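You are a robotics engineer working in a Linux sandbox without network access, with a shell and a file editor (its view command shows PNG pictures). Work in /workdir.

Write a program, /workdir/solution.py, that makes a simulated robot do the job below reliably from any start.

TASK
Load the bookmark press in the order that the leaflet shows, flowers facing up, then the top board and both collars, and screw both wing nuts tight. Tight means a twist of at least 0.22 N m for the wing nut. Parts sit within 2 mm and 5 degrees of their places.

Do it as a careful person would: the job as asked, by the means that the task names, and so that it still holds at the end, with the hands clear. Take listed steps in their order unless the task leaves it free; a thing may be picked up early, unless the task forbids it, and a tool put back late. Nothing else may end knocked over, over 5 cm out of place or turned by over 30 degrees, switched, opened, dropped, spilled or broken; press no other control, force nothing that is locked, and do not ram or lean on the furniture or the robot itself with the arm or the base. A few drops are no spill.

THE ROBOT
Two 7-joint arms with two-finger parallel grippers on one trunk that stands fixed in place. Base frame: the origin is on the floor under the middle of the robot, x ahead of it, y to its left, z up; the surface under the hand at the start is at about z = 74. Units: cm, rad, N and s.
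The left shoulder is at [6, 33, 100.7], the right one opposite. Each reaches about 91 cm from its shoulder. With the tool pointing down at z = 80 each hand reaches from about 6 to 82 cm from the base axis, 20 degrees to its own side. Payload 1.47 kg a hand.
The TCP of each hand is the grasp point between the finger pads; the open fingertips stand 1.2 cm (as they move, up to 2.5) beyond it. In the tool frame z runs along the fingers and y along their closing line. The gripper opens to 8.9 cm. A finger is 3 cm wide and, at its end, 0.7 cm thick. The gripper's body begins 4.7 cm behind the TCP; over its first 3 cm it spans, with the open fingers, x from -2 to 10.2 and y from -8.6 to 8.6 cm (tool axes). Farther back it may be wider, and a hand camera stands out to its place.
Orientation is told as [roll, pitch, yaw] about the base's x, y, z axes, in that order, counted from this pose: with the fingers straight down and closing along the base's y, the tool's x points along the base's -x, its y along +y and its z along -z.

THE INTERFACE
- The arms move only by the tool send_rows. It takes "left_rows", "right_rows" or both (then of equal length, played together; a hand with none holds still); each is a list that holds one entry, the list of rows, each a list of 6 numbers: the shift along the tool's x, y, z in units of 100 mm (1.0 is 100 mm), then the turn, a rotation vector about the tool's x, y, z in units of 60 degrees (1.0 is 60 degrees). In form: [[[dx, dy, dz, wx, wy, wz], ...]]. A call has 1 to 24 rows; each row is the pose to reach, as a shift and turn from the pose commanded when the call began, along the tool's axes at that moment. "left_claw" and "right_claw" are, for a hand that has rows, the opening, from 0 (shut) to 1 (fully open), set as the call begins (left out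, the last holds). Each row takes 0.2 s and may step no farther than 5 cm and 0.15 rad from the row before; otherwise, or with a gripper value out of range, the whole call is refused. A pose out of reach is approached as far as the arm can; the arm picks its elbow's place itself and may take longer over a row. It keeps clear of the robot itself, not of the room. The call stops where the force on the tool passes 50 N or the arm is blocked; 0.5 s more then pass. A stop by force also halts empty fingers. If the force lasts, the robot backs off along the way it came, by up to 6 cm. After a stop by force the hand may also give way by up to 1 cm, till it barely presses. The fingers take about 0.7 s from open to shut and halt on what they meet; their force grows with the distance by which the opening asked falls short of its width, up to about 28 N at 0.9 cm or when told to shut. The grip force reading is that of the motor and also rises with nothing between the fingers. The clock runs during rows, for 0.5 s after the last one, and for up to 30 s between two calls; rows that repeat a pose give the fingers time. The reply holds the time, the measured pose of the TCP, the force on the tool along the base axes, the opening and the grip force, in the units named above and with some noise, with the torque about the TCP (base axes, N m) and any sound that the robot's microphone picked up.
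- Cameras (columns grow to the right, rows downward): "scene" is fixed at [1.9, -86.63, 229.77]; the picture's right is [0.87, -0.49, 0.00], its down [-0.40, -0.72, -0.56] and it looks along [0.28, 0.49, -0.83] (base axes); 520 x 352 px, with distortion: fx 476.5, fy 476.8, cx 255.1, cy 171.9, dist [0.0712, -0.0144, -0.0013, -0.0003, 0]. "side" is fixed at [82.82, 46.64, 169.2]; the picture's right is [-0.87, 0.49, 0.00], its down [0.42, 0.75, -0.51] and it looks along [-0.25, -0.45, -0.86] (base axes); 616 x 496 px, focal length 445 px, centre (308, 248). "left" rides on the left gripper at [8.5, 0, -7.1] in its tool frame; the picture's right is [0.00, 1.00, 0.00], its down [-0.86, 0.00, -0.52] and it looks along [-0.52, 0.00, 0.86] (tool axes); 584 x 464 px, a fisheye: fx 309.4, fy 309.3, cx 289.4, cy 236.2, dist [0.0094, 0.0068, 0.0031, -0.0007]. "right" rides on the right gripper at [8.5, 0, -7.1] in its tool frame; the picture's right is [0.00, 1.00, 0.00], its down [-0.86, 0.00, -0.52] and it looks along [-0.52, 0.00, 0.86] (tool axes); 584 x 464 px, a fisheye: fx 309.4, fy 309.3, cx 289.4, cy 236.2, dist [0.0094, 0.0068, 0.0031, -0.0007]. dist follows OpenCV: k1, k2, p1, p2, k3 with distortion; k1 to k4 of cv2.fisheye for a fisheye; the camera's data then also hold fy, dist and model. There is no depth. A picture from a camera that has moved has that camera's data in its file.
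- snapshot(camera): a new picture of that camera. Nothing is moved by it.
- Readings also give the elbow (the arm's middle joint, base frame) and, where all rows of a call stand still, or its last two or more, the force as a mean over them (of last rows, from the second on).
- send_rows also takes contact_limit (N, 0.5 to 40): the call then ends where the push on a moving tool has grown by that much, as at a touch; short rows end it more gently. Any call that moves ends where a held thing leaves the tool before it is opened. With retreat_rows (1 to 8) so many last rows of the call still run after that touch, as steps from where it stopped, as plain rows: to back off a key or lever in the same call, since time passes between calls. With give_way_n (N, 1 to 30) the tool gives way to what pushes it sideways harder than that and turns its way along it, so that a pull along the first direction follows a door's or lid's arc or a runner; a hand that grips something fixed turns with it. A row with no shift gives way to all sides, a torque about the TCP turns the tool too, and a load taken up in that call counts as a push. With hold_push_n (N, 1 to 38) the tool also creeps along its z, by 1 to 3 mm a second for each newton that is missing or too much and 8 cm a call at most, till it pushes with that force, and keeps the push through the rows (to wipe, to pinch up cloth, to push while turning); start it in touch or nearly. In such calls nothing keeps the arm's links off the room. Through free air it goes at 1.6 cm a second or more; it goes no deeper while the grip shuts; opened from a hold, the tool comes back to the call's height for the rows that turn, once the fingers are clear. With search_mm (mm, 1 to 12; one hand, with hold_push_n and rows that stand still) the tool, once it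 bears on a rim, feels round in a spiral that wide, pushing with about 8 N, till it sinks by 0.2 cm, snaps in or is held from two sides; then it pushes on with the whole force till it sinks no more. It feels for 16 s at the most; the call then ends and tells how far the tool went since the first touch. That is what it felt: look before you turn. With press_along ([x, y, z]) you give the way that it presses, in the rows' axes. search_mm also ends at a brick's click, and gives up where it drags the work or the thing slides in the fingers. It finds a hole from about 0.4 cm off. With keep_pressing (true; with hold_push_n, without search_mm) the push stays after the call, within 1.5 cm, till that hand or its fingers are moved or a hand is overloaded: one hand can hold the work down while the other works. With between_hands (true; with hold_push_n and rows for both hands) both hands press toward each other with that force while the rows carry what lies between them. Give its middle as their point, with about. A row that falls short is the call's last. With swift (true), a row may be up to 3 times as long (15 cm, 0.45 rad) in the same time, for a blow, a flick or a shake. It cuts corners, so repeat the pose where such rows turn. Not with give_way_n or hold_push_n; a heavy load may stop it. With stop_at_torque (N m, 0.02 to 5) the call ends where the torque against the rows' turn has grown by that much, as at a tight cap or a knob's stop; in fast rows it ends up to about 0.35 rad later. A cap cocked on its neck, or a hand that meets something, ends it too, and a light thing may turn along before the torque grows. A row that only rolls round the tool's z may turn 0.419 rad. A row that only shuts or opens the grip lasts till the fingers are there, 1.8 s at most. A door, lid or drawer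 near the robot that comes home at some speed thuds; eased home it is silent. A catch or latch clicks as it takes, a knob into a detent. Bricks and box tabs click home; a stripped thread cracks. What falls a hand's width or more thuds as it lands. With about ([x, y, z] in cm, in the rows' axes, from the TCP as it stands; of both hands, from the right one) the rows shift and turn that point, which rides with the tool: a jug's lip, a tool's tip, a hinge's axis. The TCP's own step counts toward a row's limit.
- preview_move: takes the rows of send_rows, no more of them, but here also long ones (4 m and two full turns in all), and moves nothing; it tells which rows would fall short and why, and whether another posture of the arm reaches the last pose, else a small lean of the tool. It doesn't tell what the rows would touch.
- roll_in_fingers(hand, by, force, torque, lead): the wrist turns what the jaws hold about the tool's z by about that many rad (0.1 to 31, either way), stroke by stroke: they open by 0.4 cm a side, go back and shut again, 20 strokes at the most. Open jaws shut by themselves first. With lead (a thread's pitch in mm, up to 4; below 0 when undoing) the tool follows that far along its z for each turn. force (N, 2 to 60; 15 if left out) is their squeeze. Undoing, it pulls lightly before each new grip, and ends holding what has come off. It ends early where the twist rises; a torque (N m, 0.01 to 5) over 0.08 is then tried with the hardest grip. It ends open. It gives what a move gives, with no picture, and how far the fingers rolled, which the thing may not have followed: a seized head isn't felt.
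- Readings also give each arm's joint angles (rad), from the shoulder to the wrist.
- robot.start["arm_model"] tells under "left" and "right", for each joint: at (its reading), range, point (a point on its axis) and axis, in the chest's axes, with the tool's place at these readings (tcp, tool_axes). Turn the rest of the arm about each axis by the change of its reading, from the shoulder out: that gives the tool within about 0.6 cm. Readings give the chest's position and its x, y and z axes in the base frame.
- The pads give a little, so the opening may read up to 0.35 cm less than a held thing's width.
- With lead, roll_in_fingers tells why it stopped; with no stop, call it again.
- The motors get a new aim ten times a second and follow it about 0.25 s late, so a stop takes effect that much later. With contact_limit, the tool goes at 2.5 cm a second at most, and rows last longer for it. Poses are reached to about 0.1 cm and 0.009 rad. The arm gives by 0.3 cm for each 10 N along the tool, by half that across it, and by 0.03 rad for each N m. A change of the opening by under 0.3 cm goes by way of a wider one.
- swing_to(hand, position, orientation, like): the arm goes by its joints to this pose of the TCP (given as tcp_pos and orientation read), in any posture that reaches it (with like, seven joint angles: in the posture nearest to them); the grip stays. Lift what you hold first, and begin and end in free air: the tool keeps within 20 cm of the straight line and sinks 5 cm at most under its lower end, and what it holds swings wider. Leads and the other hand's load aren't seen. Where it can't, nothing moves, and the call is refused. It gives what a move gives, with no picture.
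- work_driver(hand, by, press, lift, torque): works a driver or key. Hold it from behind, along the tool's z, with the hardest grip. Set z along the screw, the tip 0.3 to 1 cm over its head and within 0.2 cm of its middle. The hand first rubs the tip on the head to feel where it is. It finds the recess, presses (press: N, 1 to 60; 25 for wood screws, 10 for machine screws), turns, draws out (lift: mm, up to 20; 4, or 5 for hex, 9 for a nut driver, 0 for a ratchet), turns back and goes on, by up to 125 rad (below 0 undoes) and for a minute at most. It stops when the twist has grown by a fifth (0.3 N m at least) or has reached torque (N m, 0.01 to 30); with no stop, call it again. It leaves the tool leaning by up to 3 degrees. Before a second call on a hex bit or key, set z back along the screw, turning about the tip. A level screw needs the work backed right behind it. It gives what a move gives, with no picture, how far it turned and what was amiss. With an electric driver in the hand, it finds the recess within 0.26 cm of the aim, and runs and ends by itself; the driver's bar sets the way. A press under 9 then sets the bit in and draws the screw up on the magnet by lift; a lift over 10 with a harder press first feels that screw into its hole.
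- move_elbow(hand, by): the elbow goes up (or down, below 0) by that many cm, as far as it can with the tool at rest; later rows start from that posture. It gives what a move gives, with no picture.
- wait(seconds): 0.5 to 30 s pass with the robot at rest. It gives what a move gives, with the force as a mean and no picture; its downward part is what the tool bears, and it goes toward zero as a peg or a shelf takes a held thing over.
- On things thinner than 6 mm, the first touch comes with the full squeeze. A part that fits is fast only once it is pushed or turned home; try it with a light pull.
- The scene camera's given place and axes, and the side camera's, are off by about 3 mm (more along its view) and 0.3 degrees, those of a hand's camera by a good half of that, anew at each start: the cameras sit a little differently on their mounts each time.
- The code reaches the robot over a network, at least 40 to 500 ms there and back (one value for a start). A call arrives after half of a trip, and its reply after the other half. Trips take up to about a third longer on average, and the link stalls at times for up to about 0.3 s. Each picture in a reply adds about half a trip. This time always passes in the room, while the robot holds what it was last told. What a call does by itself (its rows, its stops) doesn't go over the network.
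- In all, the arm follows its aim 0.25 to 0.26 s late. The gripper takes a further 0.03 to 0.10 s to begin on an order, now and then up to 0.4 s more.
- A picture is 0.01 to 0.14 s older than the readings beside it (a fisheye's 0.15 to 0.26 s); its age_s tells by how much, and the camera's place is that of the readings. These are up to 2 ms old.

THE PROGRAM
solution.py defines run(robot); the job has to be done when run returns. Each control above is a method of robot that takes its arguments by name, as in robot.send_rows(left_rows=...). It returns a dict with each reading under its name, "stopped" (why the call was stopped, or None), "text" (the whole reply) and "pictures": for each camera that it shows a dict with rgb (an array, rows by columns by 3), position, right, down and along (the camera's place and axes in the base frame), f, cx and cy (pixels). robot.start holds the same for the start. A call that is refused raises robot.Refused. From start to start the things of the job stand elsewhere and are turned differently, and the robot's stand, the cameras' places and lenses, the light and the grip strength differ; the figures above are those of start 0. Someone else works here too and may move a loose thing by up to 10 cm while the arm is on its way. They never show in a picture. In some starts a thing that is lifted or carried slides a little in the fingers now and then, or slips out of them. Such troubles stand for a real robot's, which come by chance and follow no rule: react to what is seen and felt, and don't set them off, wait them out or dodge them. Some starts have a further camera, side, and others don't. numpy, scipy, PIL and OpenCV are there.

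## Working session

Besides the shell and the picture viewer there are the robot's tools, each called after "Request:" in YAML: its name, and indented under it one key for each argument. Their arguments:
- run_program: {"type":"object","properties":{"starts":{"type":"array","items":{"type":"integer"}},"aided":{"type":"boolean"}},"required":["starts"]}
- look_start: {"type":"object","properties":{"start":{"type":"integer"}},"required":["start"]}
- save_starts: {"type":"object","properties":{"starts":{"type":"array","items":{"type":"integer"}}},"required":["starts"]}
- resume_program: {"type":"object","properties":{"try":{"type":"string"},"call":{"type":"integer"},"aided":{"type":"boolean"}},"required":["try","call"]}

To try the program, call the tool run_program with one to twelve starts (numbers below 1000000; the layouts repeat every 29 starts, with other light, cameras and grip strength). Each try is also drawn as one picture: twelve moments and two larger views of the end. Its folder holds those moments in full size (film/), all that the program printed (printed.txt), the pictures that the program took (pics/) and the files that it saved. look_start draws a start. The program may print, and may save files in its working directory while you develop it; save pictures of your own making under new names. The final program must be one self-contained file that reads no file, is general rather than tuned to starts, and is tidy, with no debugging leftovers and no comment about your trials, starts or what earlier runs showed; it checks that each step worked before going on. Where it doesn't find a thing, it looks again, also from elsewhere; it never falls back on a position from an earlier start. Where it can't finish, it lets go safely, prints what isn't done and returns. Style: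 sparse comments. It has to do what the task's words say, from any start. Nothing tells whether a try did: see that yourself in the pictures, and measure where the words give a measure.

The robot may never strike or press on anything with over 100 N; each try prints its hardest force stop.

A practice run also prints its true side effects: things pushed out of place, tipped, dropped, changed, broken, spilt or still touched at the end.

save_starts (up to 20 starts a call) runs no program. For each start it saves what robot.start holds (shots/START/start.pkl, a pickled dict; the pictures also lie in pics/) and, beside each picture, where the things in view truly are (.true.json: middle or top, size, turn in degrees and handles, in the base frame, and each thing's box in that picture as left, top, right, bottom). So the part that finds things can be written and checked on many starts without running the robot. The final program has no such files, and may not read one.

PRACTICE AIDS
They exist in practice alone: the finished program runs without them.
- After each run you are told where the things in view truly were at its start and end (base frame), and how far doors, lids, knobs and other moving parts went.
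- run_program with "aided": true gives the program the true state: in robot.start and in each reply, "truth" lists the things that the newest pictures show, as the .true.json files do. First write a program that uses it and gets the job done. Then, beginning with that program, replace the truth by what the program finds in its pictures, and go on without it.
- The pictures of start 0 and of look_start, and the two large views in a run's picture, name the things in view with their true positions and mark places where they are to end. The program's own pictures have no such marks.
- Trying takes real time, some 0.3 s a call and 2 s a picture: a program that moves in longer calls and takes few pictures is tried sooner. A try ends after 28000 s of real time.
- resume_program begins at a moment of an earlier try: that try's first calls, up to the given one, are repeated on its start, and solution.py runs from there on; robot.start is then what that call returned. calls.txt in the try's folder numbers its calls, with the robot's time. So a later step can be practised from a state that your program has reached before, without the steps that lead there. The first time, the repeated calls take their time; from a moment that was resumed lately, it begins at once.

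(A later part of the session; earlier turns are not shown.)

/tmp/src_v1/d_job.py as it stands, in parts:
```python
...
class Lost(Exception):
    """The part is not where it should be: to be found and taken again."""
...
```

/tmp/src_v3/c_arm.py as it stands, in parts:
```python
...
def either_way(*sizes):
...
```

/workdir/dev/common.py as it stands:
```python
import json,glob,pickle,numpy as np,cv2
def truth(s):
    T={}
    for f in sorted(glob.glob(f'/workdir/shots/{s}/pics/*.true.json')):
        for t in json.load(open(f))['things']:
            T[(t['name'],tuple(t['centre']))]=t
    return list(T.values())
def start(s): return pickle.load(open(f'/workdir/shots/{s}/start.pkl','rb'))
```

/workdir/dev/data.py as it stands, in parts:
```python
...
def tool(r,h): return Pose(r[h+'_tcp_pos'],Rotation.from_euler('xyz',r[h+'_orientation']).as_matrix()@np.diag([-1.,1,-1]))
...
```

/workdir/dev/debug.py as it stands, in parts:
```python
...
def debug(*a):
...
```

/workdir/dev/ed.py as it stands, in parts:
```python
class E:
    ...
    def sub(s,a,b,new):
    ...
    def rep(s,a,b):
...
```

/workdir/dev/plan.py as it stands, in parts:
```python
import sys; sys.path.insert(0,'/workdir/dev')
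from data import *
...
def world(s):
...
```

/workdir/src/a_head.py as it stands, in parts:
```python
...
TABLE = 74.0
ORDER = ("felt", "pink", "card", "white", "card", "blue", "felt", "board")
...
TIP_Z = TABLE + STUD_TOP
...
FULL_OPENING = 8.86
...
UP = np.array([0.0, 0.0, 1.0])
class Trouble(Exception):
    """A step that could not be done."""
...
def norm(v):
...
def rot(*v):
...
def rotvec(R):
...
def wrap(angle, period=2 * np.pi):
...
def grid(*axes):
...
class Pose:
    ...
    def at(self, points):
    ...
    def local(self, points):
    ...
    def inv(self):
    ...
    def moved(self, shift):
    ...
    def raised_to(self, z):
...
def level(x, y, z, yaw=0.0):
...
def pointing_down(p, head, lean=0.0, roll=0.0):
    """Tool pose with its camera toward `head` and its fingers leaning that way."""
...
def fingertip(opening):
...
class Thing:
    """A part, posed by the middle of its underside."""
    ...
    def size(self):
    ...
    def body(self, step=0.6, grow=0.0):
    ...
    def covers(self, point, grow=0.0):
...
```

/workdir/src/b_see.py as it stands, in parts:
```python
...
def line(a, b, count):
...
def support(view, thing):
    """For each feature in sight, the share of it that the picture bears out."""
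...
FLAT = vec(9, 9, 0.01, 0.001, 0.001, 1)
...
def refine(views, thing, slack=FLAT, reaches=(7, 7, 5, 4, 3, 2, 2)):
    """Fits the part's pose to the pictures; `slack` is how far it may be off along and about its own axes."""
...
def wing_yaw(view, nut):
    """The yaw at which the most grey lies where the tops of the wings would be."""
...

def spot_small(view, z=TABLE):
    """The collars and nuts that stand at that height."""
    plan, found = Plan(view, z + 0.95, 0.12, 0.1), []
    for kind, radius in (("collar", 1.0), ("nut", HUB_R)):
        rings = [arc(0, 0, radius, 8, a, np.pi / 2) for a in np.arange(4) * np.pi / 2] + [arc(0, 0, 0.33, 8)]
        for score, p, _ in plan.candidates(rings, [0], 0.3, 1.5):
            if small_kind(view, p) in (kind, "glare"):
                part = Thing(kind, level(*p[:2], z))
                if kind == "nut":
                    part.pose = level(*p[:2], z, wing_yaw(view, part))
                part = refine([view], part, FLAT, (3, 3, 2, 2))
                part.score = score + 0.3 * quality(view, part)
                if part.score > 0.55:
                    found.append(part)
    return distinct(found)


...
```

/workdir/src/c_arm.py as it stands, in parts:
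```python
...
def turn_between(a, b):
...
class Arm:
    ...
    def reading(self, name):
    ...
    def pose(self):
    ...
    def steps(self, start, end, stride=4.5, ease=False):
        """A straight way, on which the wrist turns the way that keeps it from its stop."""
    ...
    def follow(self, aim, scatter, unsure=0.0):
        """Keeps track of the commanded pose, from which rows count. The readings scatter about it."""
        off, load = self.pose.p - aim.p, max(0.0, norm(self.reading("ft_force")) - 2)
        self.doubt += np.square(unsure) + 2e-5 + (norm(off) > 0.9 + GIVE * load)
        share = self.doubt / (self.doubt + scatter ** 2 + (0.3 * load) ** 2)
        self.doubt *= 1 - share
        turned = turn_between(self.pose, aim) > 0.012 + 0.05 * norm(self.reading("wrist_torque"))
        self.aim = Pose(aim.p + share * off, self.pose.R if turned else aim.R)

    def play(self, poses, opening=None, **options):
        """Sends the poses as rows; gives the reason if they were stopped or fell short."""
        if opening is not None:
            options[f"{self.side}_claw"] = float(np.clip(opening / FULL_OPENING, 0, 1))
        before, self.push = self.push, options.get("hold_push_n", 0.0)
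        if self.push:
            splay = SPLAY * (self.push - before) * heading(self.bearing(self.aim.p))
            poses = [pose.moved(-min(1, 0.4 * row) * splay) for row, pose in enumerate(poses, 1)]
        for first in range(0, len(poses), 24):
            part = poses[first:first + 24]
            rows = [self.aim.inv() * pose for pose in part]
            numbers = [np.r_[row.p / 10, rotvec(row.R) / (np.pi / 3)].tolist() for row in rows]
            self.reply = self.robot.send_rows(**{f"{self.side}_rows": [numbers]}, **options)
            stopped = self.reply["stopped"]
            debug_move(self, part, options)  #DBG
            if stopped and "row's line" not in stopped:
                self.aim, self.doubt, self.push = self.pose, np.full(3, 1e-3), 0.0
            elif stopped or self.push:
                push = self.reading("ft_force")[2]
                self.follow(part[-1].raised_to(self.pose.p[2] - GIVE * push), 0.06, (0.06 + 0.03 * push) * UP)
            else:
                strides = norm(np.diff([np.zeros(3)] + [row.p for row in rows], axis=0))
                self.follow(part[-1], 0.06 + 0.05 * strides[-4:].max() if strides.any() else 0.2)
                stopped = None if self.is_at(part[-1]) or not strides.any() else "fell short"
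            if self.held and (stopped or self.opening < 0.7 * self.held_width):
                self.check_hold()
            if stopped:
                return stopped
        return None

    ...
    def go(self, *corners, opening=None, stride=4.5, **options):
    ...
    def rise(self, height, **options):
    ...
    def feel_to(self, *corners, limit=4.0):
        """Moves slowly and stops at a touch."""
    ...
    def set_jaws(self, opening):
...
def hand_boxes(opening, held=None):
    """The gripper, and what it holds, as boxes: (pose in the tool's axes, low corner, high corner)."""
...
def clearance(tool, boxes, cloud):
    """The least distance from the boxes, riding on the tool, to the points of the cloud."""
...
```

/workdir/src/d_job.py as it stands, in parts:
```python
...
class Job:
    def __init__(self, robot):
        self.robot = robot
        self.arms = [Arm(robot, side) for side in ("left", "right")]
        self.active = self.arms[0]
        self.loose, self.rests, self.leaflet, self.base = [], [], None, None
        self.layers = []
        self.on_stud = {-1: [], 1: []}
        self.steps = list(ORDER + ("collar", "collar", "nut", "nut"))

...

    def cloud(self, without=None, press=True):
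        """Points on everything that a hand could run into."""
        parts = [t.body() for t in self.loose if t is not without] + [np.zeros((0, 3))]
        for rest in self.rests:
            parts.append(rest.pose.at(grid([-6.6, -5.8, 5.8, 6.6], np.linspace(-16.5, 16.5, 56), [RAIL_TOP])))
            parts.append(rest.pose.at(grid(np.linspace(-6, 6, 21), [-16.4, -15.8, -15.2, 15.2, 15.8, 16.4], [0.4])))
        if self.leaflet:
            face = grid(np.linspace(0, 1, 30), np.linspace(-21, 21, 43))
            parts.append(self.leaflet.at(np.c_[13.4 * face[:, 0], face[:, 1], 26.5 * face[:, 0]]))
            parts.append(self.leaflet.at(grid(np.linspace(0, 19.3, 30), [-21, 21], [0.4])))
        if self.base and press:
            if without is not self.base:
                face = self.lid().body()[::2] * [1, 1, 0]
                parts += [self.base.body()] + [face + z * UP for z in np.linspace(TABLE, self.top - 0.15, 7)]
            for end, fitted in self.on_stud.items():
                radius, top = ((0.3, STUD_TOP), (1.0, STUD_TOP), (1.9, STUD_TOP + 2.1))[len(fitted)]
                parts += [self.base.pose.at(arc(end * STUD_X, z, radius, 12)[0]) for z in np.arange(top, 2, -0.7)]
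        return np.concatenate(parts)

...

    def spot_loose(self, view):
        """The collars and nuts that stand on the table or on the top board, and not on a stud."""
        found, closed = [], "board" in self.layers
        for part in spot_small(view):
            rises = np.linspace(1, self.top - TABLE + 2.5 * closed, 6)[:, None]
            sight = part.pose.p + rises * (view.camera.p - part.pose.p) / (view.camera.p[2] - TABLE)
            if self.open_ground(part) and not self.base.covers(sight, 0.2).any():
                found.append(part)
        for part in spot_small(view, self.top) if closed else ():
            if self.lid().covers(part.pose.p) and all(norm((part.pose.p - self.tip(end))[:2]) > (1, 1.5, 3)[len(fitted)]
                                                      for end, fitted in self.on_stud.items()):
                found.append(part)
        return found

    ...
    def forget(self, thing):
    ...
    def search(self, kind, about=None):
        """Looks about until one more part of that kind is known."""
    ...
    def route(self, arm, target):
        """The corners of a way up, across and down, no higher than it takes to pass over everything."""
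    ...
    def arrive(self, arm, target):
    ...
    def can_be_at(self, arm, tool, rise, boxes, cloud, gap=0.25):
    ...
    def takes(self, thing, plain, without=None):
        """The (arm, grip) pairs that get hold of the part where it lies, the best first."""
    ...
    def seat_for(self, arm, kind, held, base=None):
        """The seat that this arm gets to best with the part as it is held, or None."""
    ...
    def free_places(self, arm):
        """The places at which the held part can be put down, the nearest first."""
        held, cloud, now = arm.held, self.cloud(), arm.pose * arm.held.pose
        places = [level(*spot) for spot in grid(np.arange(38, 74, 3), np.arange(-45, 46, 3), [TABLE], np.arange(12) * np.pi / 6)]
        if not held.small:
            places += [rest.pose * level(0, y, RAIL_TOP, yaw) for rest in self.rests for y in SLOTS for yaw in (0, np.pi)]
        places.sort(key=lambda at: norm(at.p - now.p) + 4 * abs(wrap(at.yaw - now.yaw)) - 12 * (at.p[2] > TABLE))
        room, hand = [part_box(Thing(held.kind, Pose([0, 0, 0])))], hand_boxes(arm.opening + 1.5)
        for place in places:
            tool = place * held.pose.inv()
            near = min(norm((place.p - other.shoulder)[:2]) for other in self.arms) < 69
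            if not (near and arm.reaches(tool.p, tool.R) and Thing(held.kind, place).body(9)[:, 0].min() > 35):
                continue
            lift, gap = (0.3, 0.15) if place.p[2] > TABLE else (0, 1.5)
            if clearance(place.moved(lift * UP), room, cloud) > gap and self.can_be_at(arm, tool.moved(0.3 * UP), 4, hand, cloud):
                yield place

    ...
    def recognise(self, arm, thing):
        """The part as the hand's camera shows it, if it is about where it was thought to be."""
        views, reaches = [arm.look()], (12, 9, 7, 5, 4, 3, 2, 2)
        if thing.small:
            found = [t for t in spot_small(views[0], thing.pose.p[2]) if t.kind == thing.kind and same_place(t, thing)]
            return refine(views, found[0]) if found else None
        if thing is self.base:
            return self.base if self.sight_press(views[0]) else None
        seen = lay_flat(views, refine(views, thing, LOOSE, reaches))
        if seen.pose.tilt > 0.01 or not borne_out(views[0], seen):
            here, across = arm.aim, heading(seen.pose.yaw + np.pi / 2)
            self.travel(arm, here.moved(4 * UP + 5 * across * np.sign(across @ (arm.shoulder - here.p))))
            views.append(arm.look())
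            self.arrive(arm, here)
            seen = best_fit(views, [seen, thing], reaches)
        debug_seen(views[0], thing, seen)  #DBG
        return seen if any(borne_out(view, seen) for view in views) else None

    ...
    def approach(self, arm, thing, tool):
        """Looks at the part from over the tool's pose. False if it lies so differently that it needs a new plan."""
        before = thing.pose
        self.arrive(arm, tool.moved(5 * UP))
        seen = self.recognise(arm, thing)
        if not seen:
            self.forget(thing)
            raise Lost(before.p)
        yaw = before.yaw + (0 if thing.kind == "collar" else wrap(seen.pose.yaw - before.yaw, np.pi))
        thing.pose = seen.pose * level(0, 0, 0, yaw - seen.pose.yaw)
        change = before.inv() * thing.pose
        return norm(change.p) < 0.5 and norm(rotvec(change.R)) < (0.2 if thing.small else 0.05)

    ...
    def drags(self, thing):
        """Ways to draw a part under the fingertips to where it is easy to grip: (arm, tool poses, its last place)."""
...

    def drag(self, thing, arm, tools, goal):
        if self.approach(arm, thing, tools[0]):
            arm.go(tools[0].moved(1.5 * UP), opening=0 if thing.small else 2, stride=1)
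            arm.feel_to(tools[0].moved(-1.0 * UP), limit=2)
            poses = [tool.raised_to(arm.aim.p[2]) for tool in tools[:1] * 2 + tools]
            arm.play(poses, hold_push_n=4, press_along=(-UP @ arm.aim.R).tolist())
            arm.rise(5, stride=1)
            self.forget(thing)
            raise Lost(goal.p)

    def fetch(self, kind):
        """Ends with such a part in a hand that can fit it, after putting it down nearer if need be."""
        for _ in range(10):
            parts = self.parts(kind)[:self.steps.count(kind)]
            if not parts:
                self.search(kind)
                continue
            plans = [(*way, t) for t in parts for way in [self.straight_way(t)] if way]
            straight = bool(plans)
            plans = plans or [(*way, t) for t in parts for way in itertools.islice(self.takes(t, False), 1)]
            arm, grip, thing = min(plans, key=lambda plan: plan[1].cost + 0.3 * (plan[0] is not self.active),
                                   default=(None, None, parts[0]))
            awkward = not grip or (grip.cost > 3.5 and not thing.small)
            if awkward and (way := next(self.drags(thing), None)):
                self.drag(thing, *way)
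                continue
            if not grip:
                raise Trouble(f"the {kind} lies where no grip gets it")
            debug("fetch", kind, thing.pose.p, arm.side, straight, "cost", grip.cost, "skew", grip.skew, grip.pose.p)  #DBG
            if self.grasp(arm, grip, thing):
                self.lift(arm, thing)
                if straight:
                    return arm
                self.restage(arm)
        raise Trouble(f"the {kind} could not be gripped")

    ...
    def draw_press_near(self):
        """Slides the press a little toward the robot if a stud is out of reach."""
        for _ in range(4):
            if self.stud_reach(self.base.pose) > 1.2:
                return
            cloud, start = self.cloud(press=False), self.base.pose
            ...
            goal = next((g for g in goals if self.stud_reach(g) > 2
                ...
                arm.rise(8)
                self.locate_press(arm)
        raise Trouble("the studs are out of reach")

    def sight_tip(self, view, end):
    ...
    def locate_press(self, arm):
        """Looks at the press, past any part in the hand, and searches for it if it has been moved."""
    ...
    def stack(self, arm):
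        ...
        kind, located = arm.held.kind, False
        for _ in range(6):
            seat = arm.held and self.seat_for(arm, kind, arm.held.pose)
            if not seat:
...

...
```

```bash
cd /workdir && cp -r src /tmp/src_v5 && cat > /tmp/e1.py <<'EOF'
import sys; sys.path.insert(0,'/workdir/dev')
from ed import E
with E('src/c_arm.py') as e:
    e.rep("""                self.follow(part[-1], 0.06 + 0.05 * strides[-4:].max() if strides.any() else 0.2)
""","""                scatter, unsure = (0.06 + 0.05 * strides[-4:].max(), 0.035) if strides.any() else (0.2, 0.0)
                self.follow(part[-1], scatter, unsure)
""")
    e.rep("""        turned = turn_between(self.pose, aim) > 0.012 + 0.05 * norm(self.reading("wrist_torque"))
        self.aim = Pose(aim.p + share * off, self.pose.R if turned else aim.R)
""","""        turn = rotvec(self.pose.R @ aim.R.T)
        turned = norm(turn) > 0.012 + 0.05 * norm(self.reading("wrist_torque"))
        self.aim = Pose(aim.p + share * off, rot(*turn * (1 if turned else share[0])) @ aim.R)
""")
with E('src/b_see.py') as e:
    e.rep("""def spot_small(view, z=TABLE):""",'''def fit_small(view, kind, p, reaches):
    part = Thing(kind, level(*p))
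    if kind == "nut":
        part.pose = level(*p, wing_yaw(view, part))
    return refine([view], part, FLAT, reaches)


def spot_small(view, z=TABLE):''')
    e.rep("""                part = Thing(kind, level(*p[:2], z))
                if kind == "nut":
                    part.pose = level(*p[:2], z, wing_yaw(view, part))
                part = refine([view], part, FLAT, (3, 3, 2, 2))
""","""                part = fit_small(view, kind, [*p[:2], z], (3, 3, 2, 2))
""")
with E('src/d_job.py') as e:
    e.rep("""        self.layers = []
""","""        self.layers, self.nudged = [], []
""")
    e.rep("""    def spot_loose(self, view):""",'''    def crowds_press(self, thing):
        return self.base.covers(thing.body(), 2.0).any()

    def spot_loose(self, view):''')
    e.rep("""            return refine(views, found[0]) if found else None
""","""            fits = (fit_small(views[0], thing.kind, t.pose.p, (7, 7, 5, 4, 3, 2, 2)) for t in found + [thing])
            return next((fit for fit in fits if support(views[0], fit).get(0, 0) > 0.6), None)
""")
    e.rep("""        before = thing.pose
        self.arrive(arm, tool.moved(5 * UP))
""","""        before, hand, cloud = thing.pose, hand_boxes(FULL_OPENING), self.cloud(thing)
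        height = next((z for z in (5, 6.5) if clearance(tool.moved(z * UP), hand, cloud) > 0.4), 8)
        self.arrive(arm, tool.moved(height * UP))
""")
    e.sub("    def drag(self, thing, arm, tools, goal):","    def fetch(self, kind):",'''    def shoves(self, thing):
        """Ways to push a plate along from one of its ends, past the press if it leans on that. As for drags."""
        cloud, others = self.cloud(thing), self.cloud(thing, press=False)
        flat = Thing(thing.kind, level(*thing.pose.p[:2], TABLE, thing.pose.yaw))
        half = np.array(thing.size[:2]) / 2
        for far, end in grid([10, 7, 13, 4], [-1, 1]):
            goal = Thing(thing.kind, flat.pose * Pose([-end * far, 0, 0]))
            if goal.body(9)[:, 0].min() < 27 or any(goal.covers(points, grow).sum() > flat.covers(points, grow).sum()
                                                    for points, grow in ((others, 0.5), (cloud, -1.8))):
                continue
            low = max(TABLE, thing.pose.at(grid([end], [-1, 1], [0]) * [*half, 0])[:, 2].min())
            for aside, turn, arm in itertools.product(either_way(0.7, 1.4, 2.1), (1.57, -1.57, 0, 3.14), self.arms):
                way = line([end * (half[0] + 2.5), aside, 0], [end * (half[0] + 1 - far), aside, 0], 21)[0]
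                tools = [pointing_down(flat.pose.at(p), flat.pose.yaw + turn).raised_to(low + fingertip(0)) for p in way]
                if all(self.can_be_at(arm, tool, 5, hand_boxes(0), cloud) for tool in tools[::4]):
                    debug("shove", thing.kind, thing.pose.p, thing.pose.tilt, far, end, aside, turn, arm.side, goal.pose.p)  #DBG
                    yield arm, tools + tools[-3:-2], goal.pose

    def nudge(self, thing):
        """Shoves or drags an awkward part, by a means that has not yet failed on it. False if there is none."""
        for means in (self.shoves, self.drags)[::1 if self.crowds_press(thing) and not thing.small else -1]:
            if any(means == used and norm(thing.pose.p - where) < 1.5 for used, where in self.nudged):
                continue
            for arm, tools, goal in itertools.islice(means(thing), 1):
                if not self.approach(arm, thing, tools[0]):
                    return True
                dragging = means == self.drags
                arm.set_jaws(2 if dragging and not thing.small else 0)
                arm.go(tools[0].moved(1.5 * UP), stride=1)
                arm.feel_to(tools[0].moved((-1.0 if dragging else -0.3) * UP), limit=2)
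                poses = [tool.raised_to(arm.aim.p[2] + 0.1) for tool in tools[:1] * 2 + tools]
                if dragging:
                    arm.play(poses, hold_push_n=4, press_along=(-UP @ arm.aim.R).tolist())
                else:
                    arm.play(poses, contact_limit=8)
                arm.rise(5, stride=1)
                self.nudged.append((means, thing.pose.p))
                self.forget(thing)
                raise Lost(goal.p)
        return False

''')
    e.rep("""                continue
            plans = [(*way, t)""","""                continue
            parts = [t for t in parts if not t.small and self.crowds_press(t)] or parts
            plans = [(*way, t)""")
    e.rep("""            if awkward and (way := next(self.drags(thing), None)):
                self.drag(thing, *way)
                continue
""","""            if awkward and self.nudge(thing):
                continue
""")
    e.rep("""        for _ in range(6):
            seat = arm.held""","""        for attempt in range(8):
            seat = arm.held""")
    e.rep("""            self.locate_press(arm)
            located = True
""","""            if attempt % 2 or not aligned:
                self.locate_press(arm)
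                located = True
""")
EOF
python /tmp/e1.py; cat dev/ed.py dev/plan.py; cat dev/build.py; grep -n "def debug" -A3 dev/*.py | head -60
```

```text
class E:
    def __init__(s,p): s.p='/workdir/'+p; s.s=open(s.p).read()
    def __enter__(s): return s
    def __exit__(s,t,*a):
        if not t: open(s.p,'w').write(s.s)
    def sub(s,a,b,new):
        i=s.s.index(a); j=s.s.index(b,i) if b else len(s.s); s.s=s.s[:i]+new+s.s[j:]
    def rep(s,a,b):
        assert a in s.s,a
        s.s=s.s.replace(a,b)
import sys; sys.path.insert(0,'/workdir/dev')
from data import *
from common import truth, start
import types,time,itertools
S.debug=lambda *a:None
def world(s):
    tr=truth(s); rb=types.SimpleNamespace(start=start(s)); job=Job(rb)
    T=things(tr); job.base=[t for t in T if t.kind=='base'][0]; job.loose=[t for t in T if t.kind!='base']
    for t in job.loose: t.score=2
    job.rests=[Thing('rest',level(*t['centre'][:2],74,np.radians(t['yaw']))) for t in tr if t['name']=='layer rest']
    L=[t for t in tr if t['name']=='leaflet']
    job.leaflet=level(L[0]['centre'][0]-9.65,L[0]['centre'][1],74) if L else None
    job.active=job.arms[0]
    return job
if __name__=='__main__':
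  for s in (map(int,sys.argv[1:]) if sys.argv[1:] else range(29)):
    job=world(s); t0=time.time(); out=[]
    studs=[job.base.pose.at([e*STUD_X,0,STUD_TOP+4.2]) for e in (-1,1)]
    sp=[max(a.spare_reach(p,pointing_down(p,0).R) for a in job.arms) for p in studs]
    for kind in ORDER+('collar','collar','nut','nut'):
        parts=[t for t in job.loose if t.kind==kind]
        if not parts: out.append(kind+':unseen')
        else:
            pl=[(job.straight_way(t),t) for t in parts]; ok=[p for p in pl if p[0]]
            if ok:
                (a,g),t=ok[0]
                if g.cost>0: out.append('%s:c%.1f'%(kind,g.cost))
            else:
                pl=[(next(job.takes(t,False),None),t) for t in parts]; ok=[p for p in pl if p[0]]; t=parts[0]
                if not ok: out.append(kind+':NOGRIP')
                else:
                    (a,g),t=ok[0]; a.held=Thing(kind,g.pose.inv()); T=t.pose*g.pose
                    a.reply=dict(a.reply); a.reply[a.side+'_tcp_pos']=T.p; a.reply[a.side+'_orientation']=Rotation.from_matrix(T.R@np.diag([-1.,1,-1])).as_euler('xyz'); a.reply[a.side+'_opening']=g.width
                    job.loose.remove(t); p=next((q for q in itertools.islice(job.free_places(a),300) if job.straight_way(Thing(kind,q))),None); job.loose.append(t); a.held=None
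                    out.append('%s:re(c%.1f sk%.1f %s)'%(kind,g.cost,g.skew,'ok' if p else 'NOPLACE'))
            job.loose.remove(t)
        if kind in ('collar','nut'):
            e=min(job.on_stud,key=lambda e:len(job.on_stud[e])); job.on_stud[e].append(kind)
        else: job.layers.append(kind)
    print(s,'%.0fs'%(time.time()-t0),job.base.pose.p[:2],'%.0f'%np.degrees(job.base.pose.yaw),'stud spare',np.round(sp,1),'L' if job.leaflet else '-',' '.join(out),flush=True)
import sys,glob,re
src=''.join(open(f).read() for f in sorted(glob.glob('/workdir/src/*.py')))
if 'final' in sys.argv:
    src=''.join(l for l in src.splitlines(True) if '#DBG' not in l).replace('debug_start(Job(robot))','Job(robot)')
    assert 'debug' not in src
else:
    src+=open('/workdir/dev/debug.py').read()
    for f in sys.argv[1:]: src+='\n'+open(f).read()
open('/workdir/solution.py','w').write(src); compile(src,'s','exec'); print(src.count('\n'),'lines')
dev/debug.py:6:def debug(*a):
dev/debug.py-7-    if _D['f'] is None: _D['f'] = open('log.txt', 'w')
dev/debug.py-8-    def s(x):
dev/debug.py-9-        if isinstance(x, (float, np.floating)): return '%.3f' % x
--
dev/debug.py:13:def debug_move(arm, poses, o):
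dev/debug.py-14-    r = arm.reply
dev/debug.py-15-    debug(' mv', arm.side[0], len(poses), arm.pose.p.round(2), 'err', (arm.pose.p - poses[-1].p).round(2), 'op %.2f' % arm.opening, 'F', arm.reading('ft_force'), 'Tz %.2f' % arm.reading('wrist_torque')[2], 'sag %.2f' % arm.elbow_sag, 'J7 %.2f' % arm.reading('joint angles')[6], {k: v for k, v in o.items()} or '', (r['stopped'] or '')[:90])
dev/debug.py:16:def debug_look(arm):
dev/debug.py-17-    _D['looks'].append((_D['calls'], arm.side, arm.pose.p, arm.pose.R, arm.opening, arm.fix.copy()))
dev/debug.py-18-    pickle.dump(_D['looks'], open('looks.pkl', 'wb'))
dev/debug.py:19:def debug_draw(v, t, name, load=0):
dev/debug.py-20-    P, e, _, _ = match_edges(v, t, 3); k = 2
dev/debug.py-21-    im = cv2.resize(v.rgb[..., ::-1].astype(np.uint8), None, fx=k, fy=k, interpolation=cv2.INTER_CUBIC)
dev/debug.py-22-    for u, x in zip(v.pixel(P), e): cv2.circle(im, tuple(int(a) for a in ((u + .5) * k - .5) * 8), 8, (0, 255, 0) if abs(x) < 1.1 else (0, 0, 255), -1, cv2.LINE_AA, 3)
--
dev/debug.py:24:def debug_held(arm, view, best):
dev/debug.py-25-    h = arm.held.pose
dev/debug.py-26-    debug('held', arm.held.kind, 'q', best[0], h.p, 'rv', rotvec(h.R @ rot(np.pi, 0, 0) @ rot(0, 0, np.pi * (h.R[0, 0] < 0))), best[1] and support(view, best[1]))
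dev/debug.py-27-    if best[1] and best[0] < .75: debug_draw(view, best[1], 'held')
dev/debug.py:28:def debug_seen(view, thing, seen):
dev/debug.py-29-    debug('seen', thing.kind, *((seen.pose.p, seen.pose.p - thing.pose.p, 'dyaw', wrap(seen.pose.yaw - thing.pose.yaw, np.pi), 'tilt', seen.pose.tilt, support(view, seen)) if seen else ('NOT',)))
dev/debug.py-30-    if not seen: debug_draw(view, thing, 'unseen')
dev/debug.py:31:def debug_world(job):
dev/debug.py-32-    for t in job.loose + job.rests + [job.base]: debug(' thing', t.kind, t.pose.p, 'yaw %.0f tilt %.1f' % (np.degrees(t.pose.yaw), np.degrees(t.pose.tilt)), t.score)
dev/debug.py-33-    debug('leaflet', job.leaflet and job.leaflet.p, 'fix', [a.fix for a in job.arms])
dev/debug.py:34:def debug_lid(job, view):
dev/debug.py-35-    lid = refine([view], job.lid(), FLAT, (12, 9, 7, 5, 4, 3, 2, 2)); debug('  lidyaw', np.degrees(lid.pose.yaw), lid.pose.p, support(view, lid))
dev/debug.py-36-class _Count:
dev/debug.py-37-    def __init__(s, r): s._r = r
--
dev/debug.py:48:def debug_start(job):
dev/debug.py-49-    job.robot = _Count(job.robot)
dev/debug.py-50-    for a in job.arms: a.robot = job.robot
dev/debug.py-51-    return job
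```

```bash
cd /workdir && cat dev/data.py | head -20; python dev/build.py; cat > /tmp/sh.py <<'EOF'
import sys; sys.path.insert(0,'/workdir/dev')
from plan import *
for s in range(0,29,2):
    job=world(s); out=[]
    for n,tilt in ((0,.4),(6,.95)):
        job.layers=list(ORDER[:n])
        if n: job.loose=[t for t in job.loose if t.small or t.kind=='board']
        for side in (-1,1):
            off=2.9+2.6*np.cos(tilt)-(.9 if n==0 else .3)
            th=Thing('felt',job.base.pose*Pose([1,side*off,2.6*np.sin(tilt)],rot(-side*tilt,0,0)),2)
            job.loose.append(th); t0=time.time()
            g=next(job.takes(th,False),None); w=next(job.shoves(th),None)
            out.append('%s/%s(%.0fs)'%('g%.1f'%g[1].cost if g else '--','s%.0f'%norm((w[2].p-th.pose.p)[:2]) if w else '--',time.time()-t0))
            job.loose.remove(th)
    print(s,job.base.pose.p[:2].round(),*out,flush=True)
EOF
timeout 550 python /tmp/sh.py
```

```text
import sys,pickle,numpy as np,cv2,glob,importlib.util,types
sys.path.insert(0,'/workdir/dev')
S=types.ModuleType('S'); exec(compile(''.join(open(f).read() for f in sorted(glob.glob('/workdir/src/*.py'))),'src','exec'),S.__dict__)
globals().update({k:v for k,v in S.__dict__.items() if not k.startswith('__')})
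np.set_printoptions(precision=2,suppress=True,linewidth=170)
NAMES={'press base':'base','felt pad':'felt','pink blotter':'pink','white blotter':'white','blue blotter':'blue','corrugated card':'card','top board':'board','brass collar':'collar','wing nut':'nut'}
def tool(r,h): return Pose(r[h+'_tcp_pos'],Rotation.from_euler('xyz',r[h+'_orientation']).as_matrix()@np.diag([-1.,1,-1]))
def things(tr):
    out=[]
    for t in tr:
        if t['name'] in NAMES:
            k=NAMES[t['name']]; z=t['foot_top_z'][0]
            if k=='board': z=t['centre'][2]-.6
            th=Thing(k,level(*t['centre'][:2],z,np.radians(t['yaw']))); th.t=t; out.append(th)
    return out
def load(s,run='006'):
    D=pickle.load(open(glob.glob(f'/workdir/runs/{run}_start{s}/D.pkl')[0],'rb')); fix={'left':np.zeros(6),'right':np.zeros(6)}; V=[]
    for d in D:
        v=View(d['pic'],fix[d['h']],tool(d['r'],d['h']),d['r'][d['h']+'_opening']); v.tag=d['tag']; v.h=d['h']; v.truth=things(d['truth']); V.append(v)
    return V,fix
1776 lines
0 [46.  1.] g4.2/s10(2s) g4.2/--(1s) --/s10(0s) --/s7(0s)
2 [64. -3.] g4.2/s7(0s) g4.6/s7(0s) --/s10(0s) --/s7(0s)
4 [46. 11.] g4.2/s10(0s) g4.2/s7(0s) --/s10(0s) --/s10(0s)
6 [38.  9.] g4.2/s10(0s) g4.2/--(0s) --/s10(0s) --/s10(0s)
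8 [36. -6.] g4.2/s7(0s) g4.2/s4(0s) --/s7(0s) --/s4(0s)
10 [55. 10.] g5.1/s10(0s) g4.2/s10(0s) --/s10(0s) --/s10(0s)
12 [53. -1.] g4.2/s10(0s) g4.2/s7(0s) --/s10(0s) --/s10(0s)
14 [ 47. -13.] g5.5/s10(1s) g4.2/--(1s) --/s10(0s) --/--(1s)
16 [44.  1.] g4.2/--(1s) g4.2/--(0s) --/--(1s) --/--(1s)
18 [50. -0.] g4.2/s10(0s) g4.2/s10(0s) --/s10(0s) --/s10(0s)
20 [55. -5.] g4.2/s7(1s) g4.2/--(1s) --/s10(0s) --/--(1s)
22 [68.  8.] g4.2/--(1s) g8.6/--(2s) --/--(1s) --/s4(0s)
24 [51.  3.] g4.2/s10(0s) g4.2/s10(0s) --/s10(0s) --/s10(0s)
26 [54. 19.] g4.2/s7(1s) g4.2/--(1s) --/s7(1s) --/--(1s)
28 [61.  3.] g4.2/s10(0s) g4.2/s10(0s) --/s10(0s) --/s10(0s)
```

```bash
cd /workdir && cat > /tmp/sh2.py <<'EOF'
import sys; sys.path.insert(0,'/workdir/dev')
from plan import *
ims=[]
for s in (14,16,20,22,26,8):
    job=world(s); n,tilt=6,.95
    job.layers=list(ORDER[:n]); job.loose=[t for t in job.loose if t.small or t.kind=='board']
    im=np.full((450,600,3),255,np.uint8)
    def pt(P,c):
        for p in P: cv2.circle(im,(int(300-p[1]*6),int(450-(p[0]-20)*6)),1,c,-1)
    pt(job.cloud(),(0,0,0))
    for side in (-1,1):
        off=2.9+2.6*np.cos(tilt)-.3
        th=Thing('felt',job.base.pose*Pose([1,side*off,2.6*np.sin(tilt)],rot(-side*tilt,0,0)),2); job.loose.append(th)
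        w=next(job.shoves(th),None); pt(th.body(),(0,160,0) if w else (0,0,255)); job.loose.remove(th)
    ims.append(im)
cv2.imwrite('view/a.png',np.vstack([np.hstack(ims[:3]),np.hstack(ims[3:])]))
EOF
python /tmp/sh2.py
```

```text
(no output)
```

View /workdir/view/a.png

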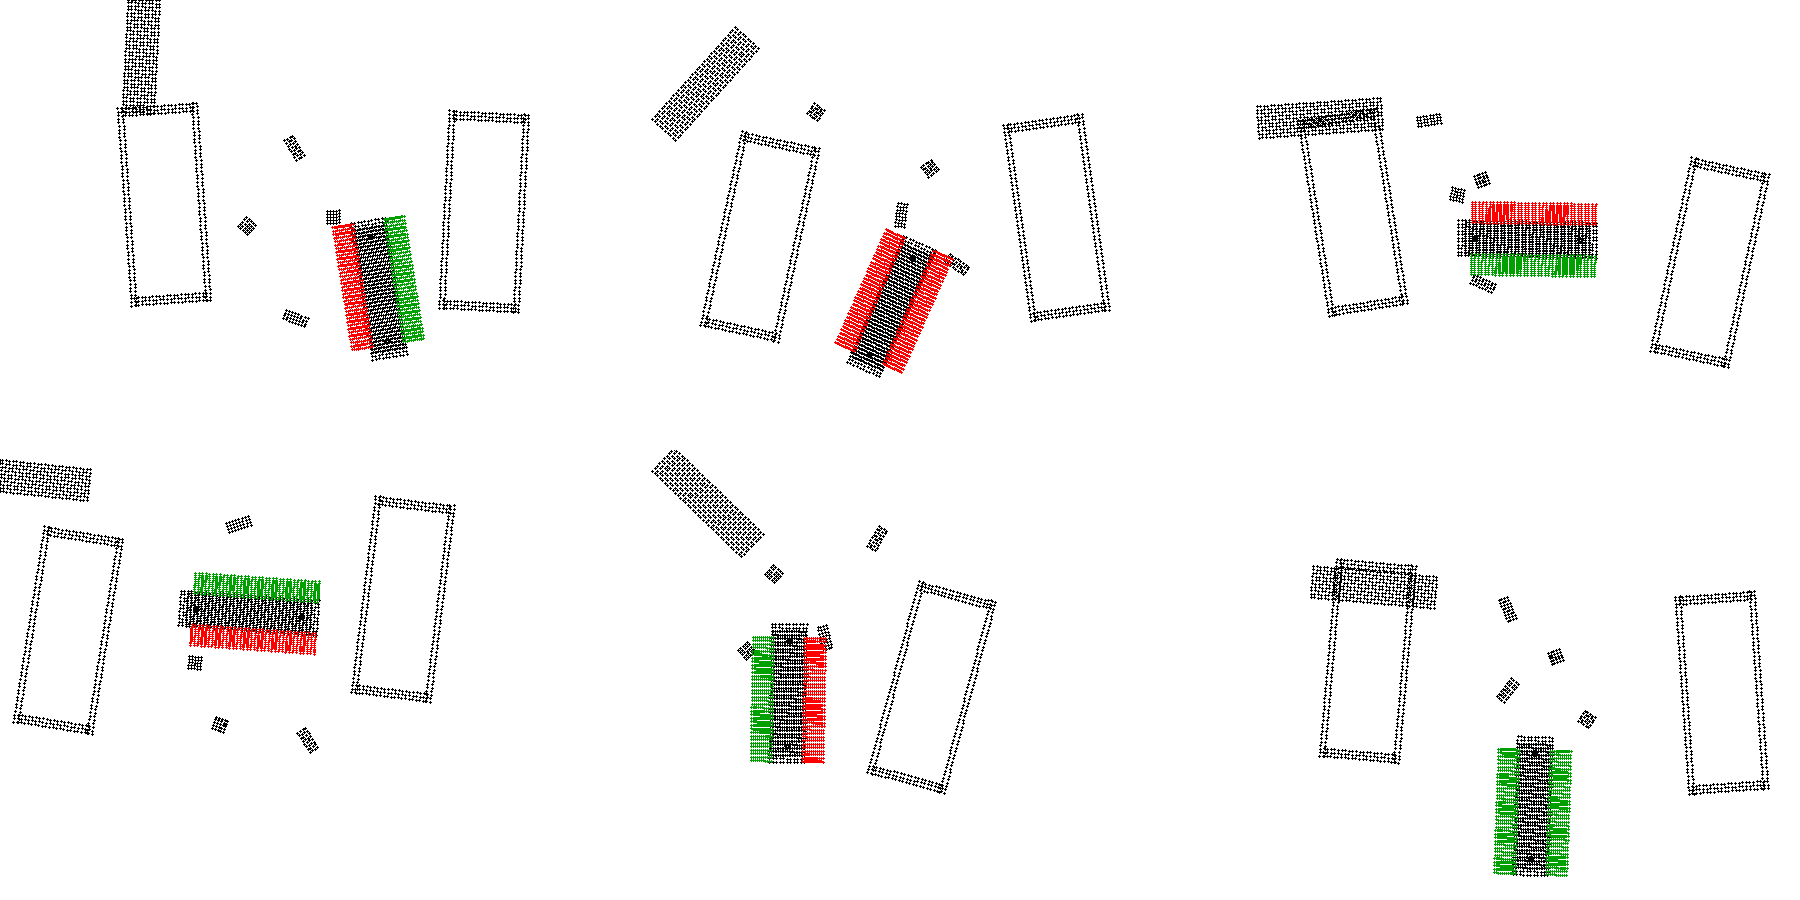

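```bash
cd /workdir && cat > /tmp/e2.py <<'EOF'
import sys; sys.path.insert(0,'/workdir/dev')
from ed import E
with E('src/d_job.py') as e:
    e.rep("""    def cloud(self, without=None, press=True):""","""    def cloud(self, without=None, press=True, small=True):""")
    e.rep("""        parts = [t.body() for t in self.loose if t is not without] + [np.zeros((0, 3))]""",
          """        parts = [t.body() for t in self.loose if t is not without and (small or not t.small)] + [np.zeros((0, 3))]""")
    e.rep("""        cloud, others = self.cloud(thing), self.cloud(thing, press=False)
        flat = Thing(thing.kind, level(*thing.pose.p[:2], TABLE, thing.pose.yaw))
        half = np.array(thing.size[:2]) / 2
        for far, end in grid([10, 7, 13, 4], [-1, 1]):
            goal = Thing(thing.kind, flat.pose * Pose([-end * far, 0, 0]))
            if goal.body(9)[:, 0].min() < 27 or any(goal.covers(points, grow).sum() > flat.covers(points, grow).sum()
                                                    for points, grow in ((others, 0.5), (cloud, -1.8))):
                continue
""","""        flat, half = Thing(thing.kind, level(*thing.pose.p[:2], TABLE, thing.pose.yaw)), np.array(thing.size[:2]) / 2
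        cloud = self.cloud(thing)
        for spare_small, far, end in grid([True, False], [10, 7, 13, 4], [-1, 1]):
            goal = Thing(thing.kind, flat.pose * Pose([-end * far, 0, 0]))
            obstacles = ((self.cloud(thing, False, spare_small), 0.5), (self.cloud(thing, small=False), -1.8))
            blocked = any(goal.covers(points, grow).sum() > flat.covers(points, grow).sum() for points, grow in obstacles)
            if blocked or goal.body(9)[:, 0].min() < 27:
                continue
""")
EOF
python /tmp/e2.py; timeout 500 python /tmp/sh.py; cat > dev/x_lean.py <<'EOF'
_RNG = {}
def _start_no():
    import re
    m = re.search(r'start(\d+)', os.getcwd())
    return int(m.group(1)) if m else 1
_fetch = Job.fetch
def fetch(self, kind):
    if kind == 'collar': raise Trouble('test ends')
    arm = _fetch(self, kind); key = len(self.layers); n = _start_no()
    rng = _RNG.setdefault('rng', np.random.default_rng(n))
    if key not in _RNG:
        _RNG[key] = 1
        if rng.random() < 0.6:
            goal = self.seat_for(arm, kind, arm.held.pose).raised_to(TIP_Z + 0.9) * arm.held.pose.inv()
            way = [arm.aim]
            for c in self.route(arm, goal): way += arm.steps(way[-1], c, 2.0)
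            far = rng.uniform(2.5, 8.5)
            k = next((i for i, w in enumerate(way) if i > 1 and norm((w.p - goal.p)[:2]) < far + 1), len(way) - 1)
            arm.play(way[1:k + 1]); where = (arm.pose * arm.held.pose)
            debug('INJECT', kind, where.p, 'base', self.base.pose.local(where.p), 'yaw', wrap(where.yaw - self.base.pose.yaw, np.pi))
            arm.held = None
            arm.play((way[k + 1:] + way[-1:] * 3)[:2], opening=8.8); arm.set_jaws(0)
            raise Lost(arm.pose.p)
    return arm
Job.fetch = fetch
EOF
python dev/build.py dev/x_lean.py
```

```text
0 [46.  1.] g4.2/s10(2s) g4.2/s10(1s) --/s10(0s) --/s7(0s)
2 [64. -3.] g4.2/s7(0s) g4.6/s7(0s) --/s10(0s) --/s7(0s)
4 [46. 11.] g4.2/s10(0s) g4.2/s7(0s) --/s10(0s) --/s10(0s)
6 [38.  9.] g4.2/s10(0s) g4.2/--(0s) --/s10(0s) --/s10(0s)
8 [36. -6.] g4.2/s7(0s) g4.2/s4(0s) --/s7(0s) --/s4(0s)
10 [55. 10.] g5.1/s10(0s) g4.2/s10(0s) --/s10(0s) --/s10(0s)
12 [53. -1.] g4.2/s10(0s) g4.2/s7(0s) --/s10(0s) --/s10(0s)
14 [ 47. -13.] g5.5/s10(1s) g4.2/s10(1s) --/s10(0s) --/s10(1s)
16 [44.  1.] g4.2/s10(1s) g4.2/s10(1s) --/s10(1s) --/s10(1s)
18 [50. -0.] g4.2/s10(0s) g4.2/s10(0s) --/s10(0s) --/s10(0s)
20 [55. -5.] g4.2/s7(1s) g4.2/s7(1s) --/s10(1s) --/s10(1s)
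22 [68.  8.] g4.2/--(1s) g8.6/--(2s) --/--(3s) --/s4(0s)
24 [51.  3.] g4.2/s10(0s) g4.2/s10(0s) --/s10(0s) --/s10(0s)
26 [54. 19.] g4.2/s7(1s) g4.2/s10(1s) --/s7(1s) --/s10(1s)
28 [61.  3.] g4.2/s10(0s) g4.2/s10(0s) --/s10(1s) --/s10(0s)
1802 lines
```

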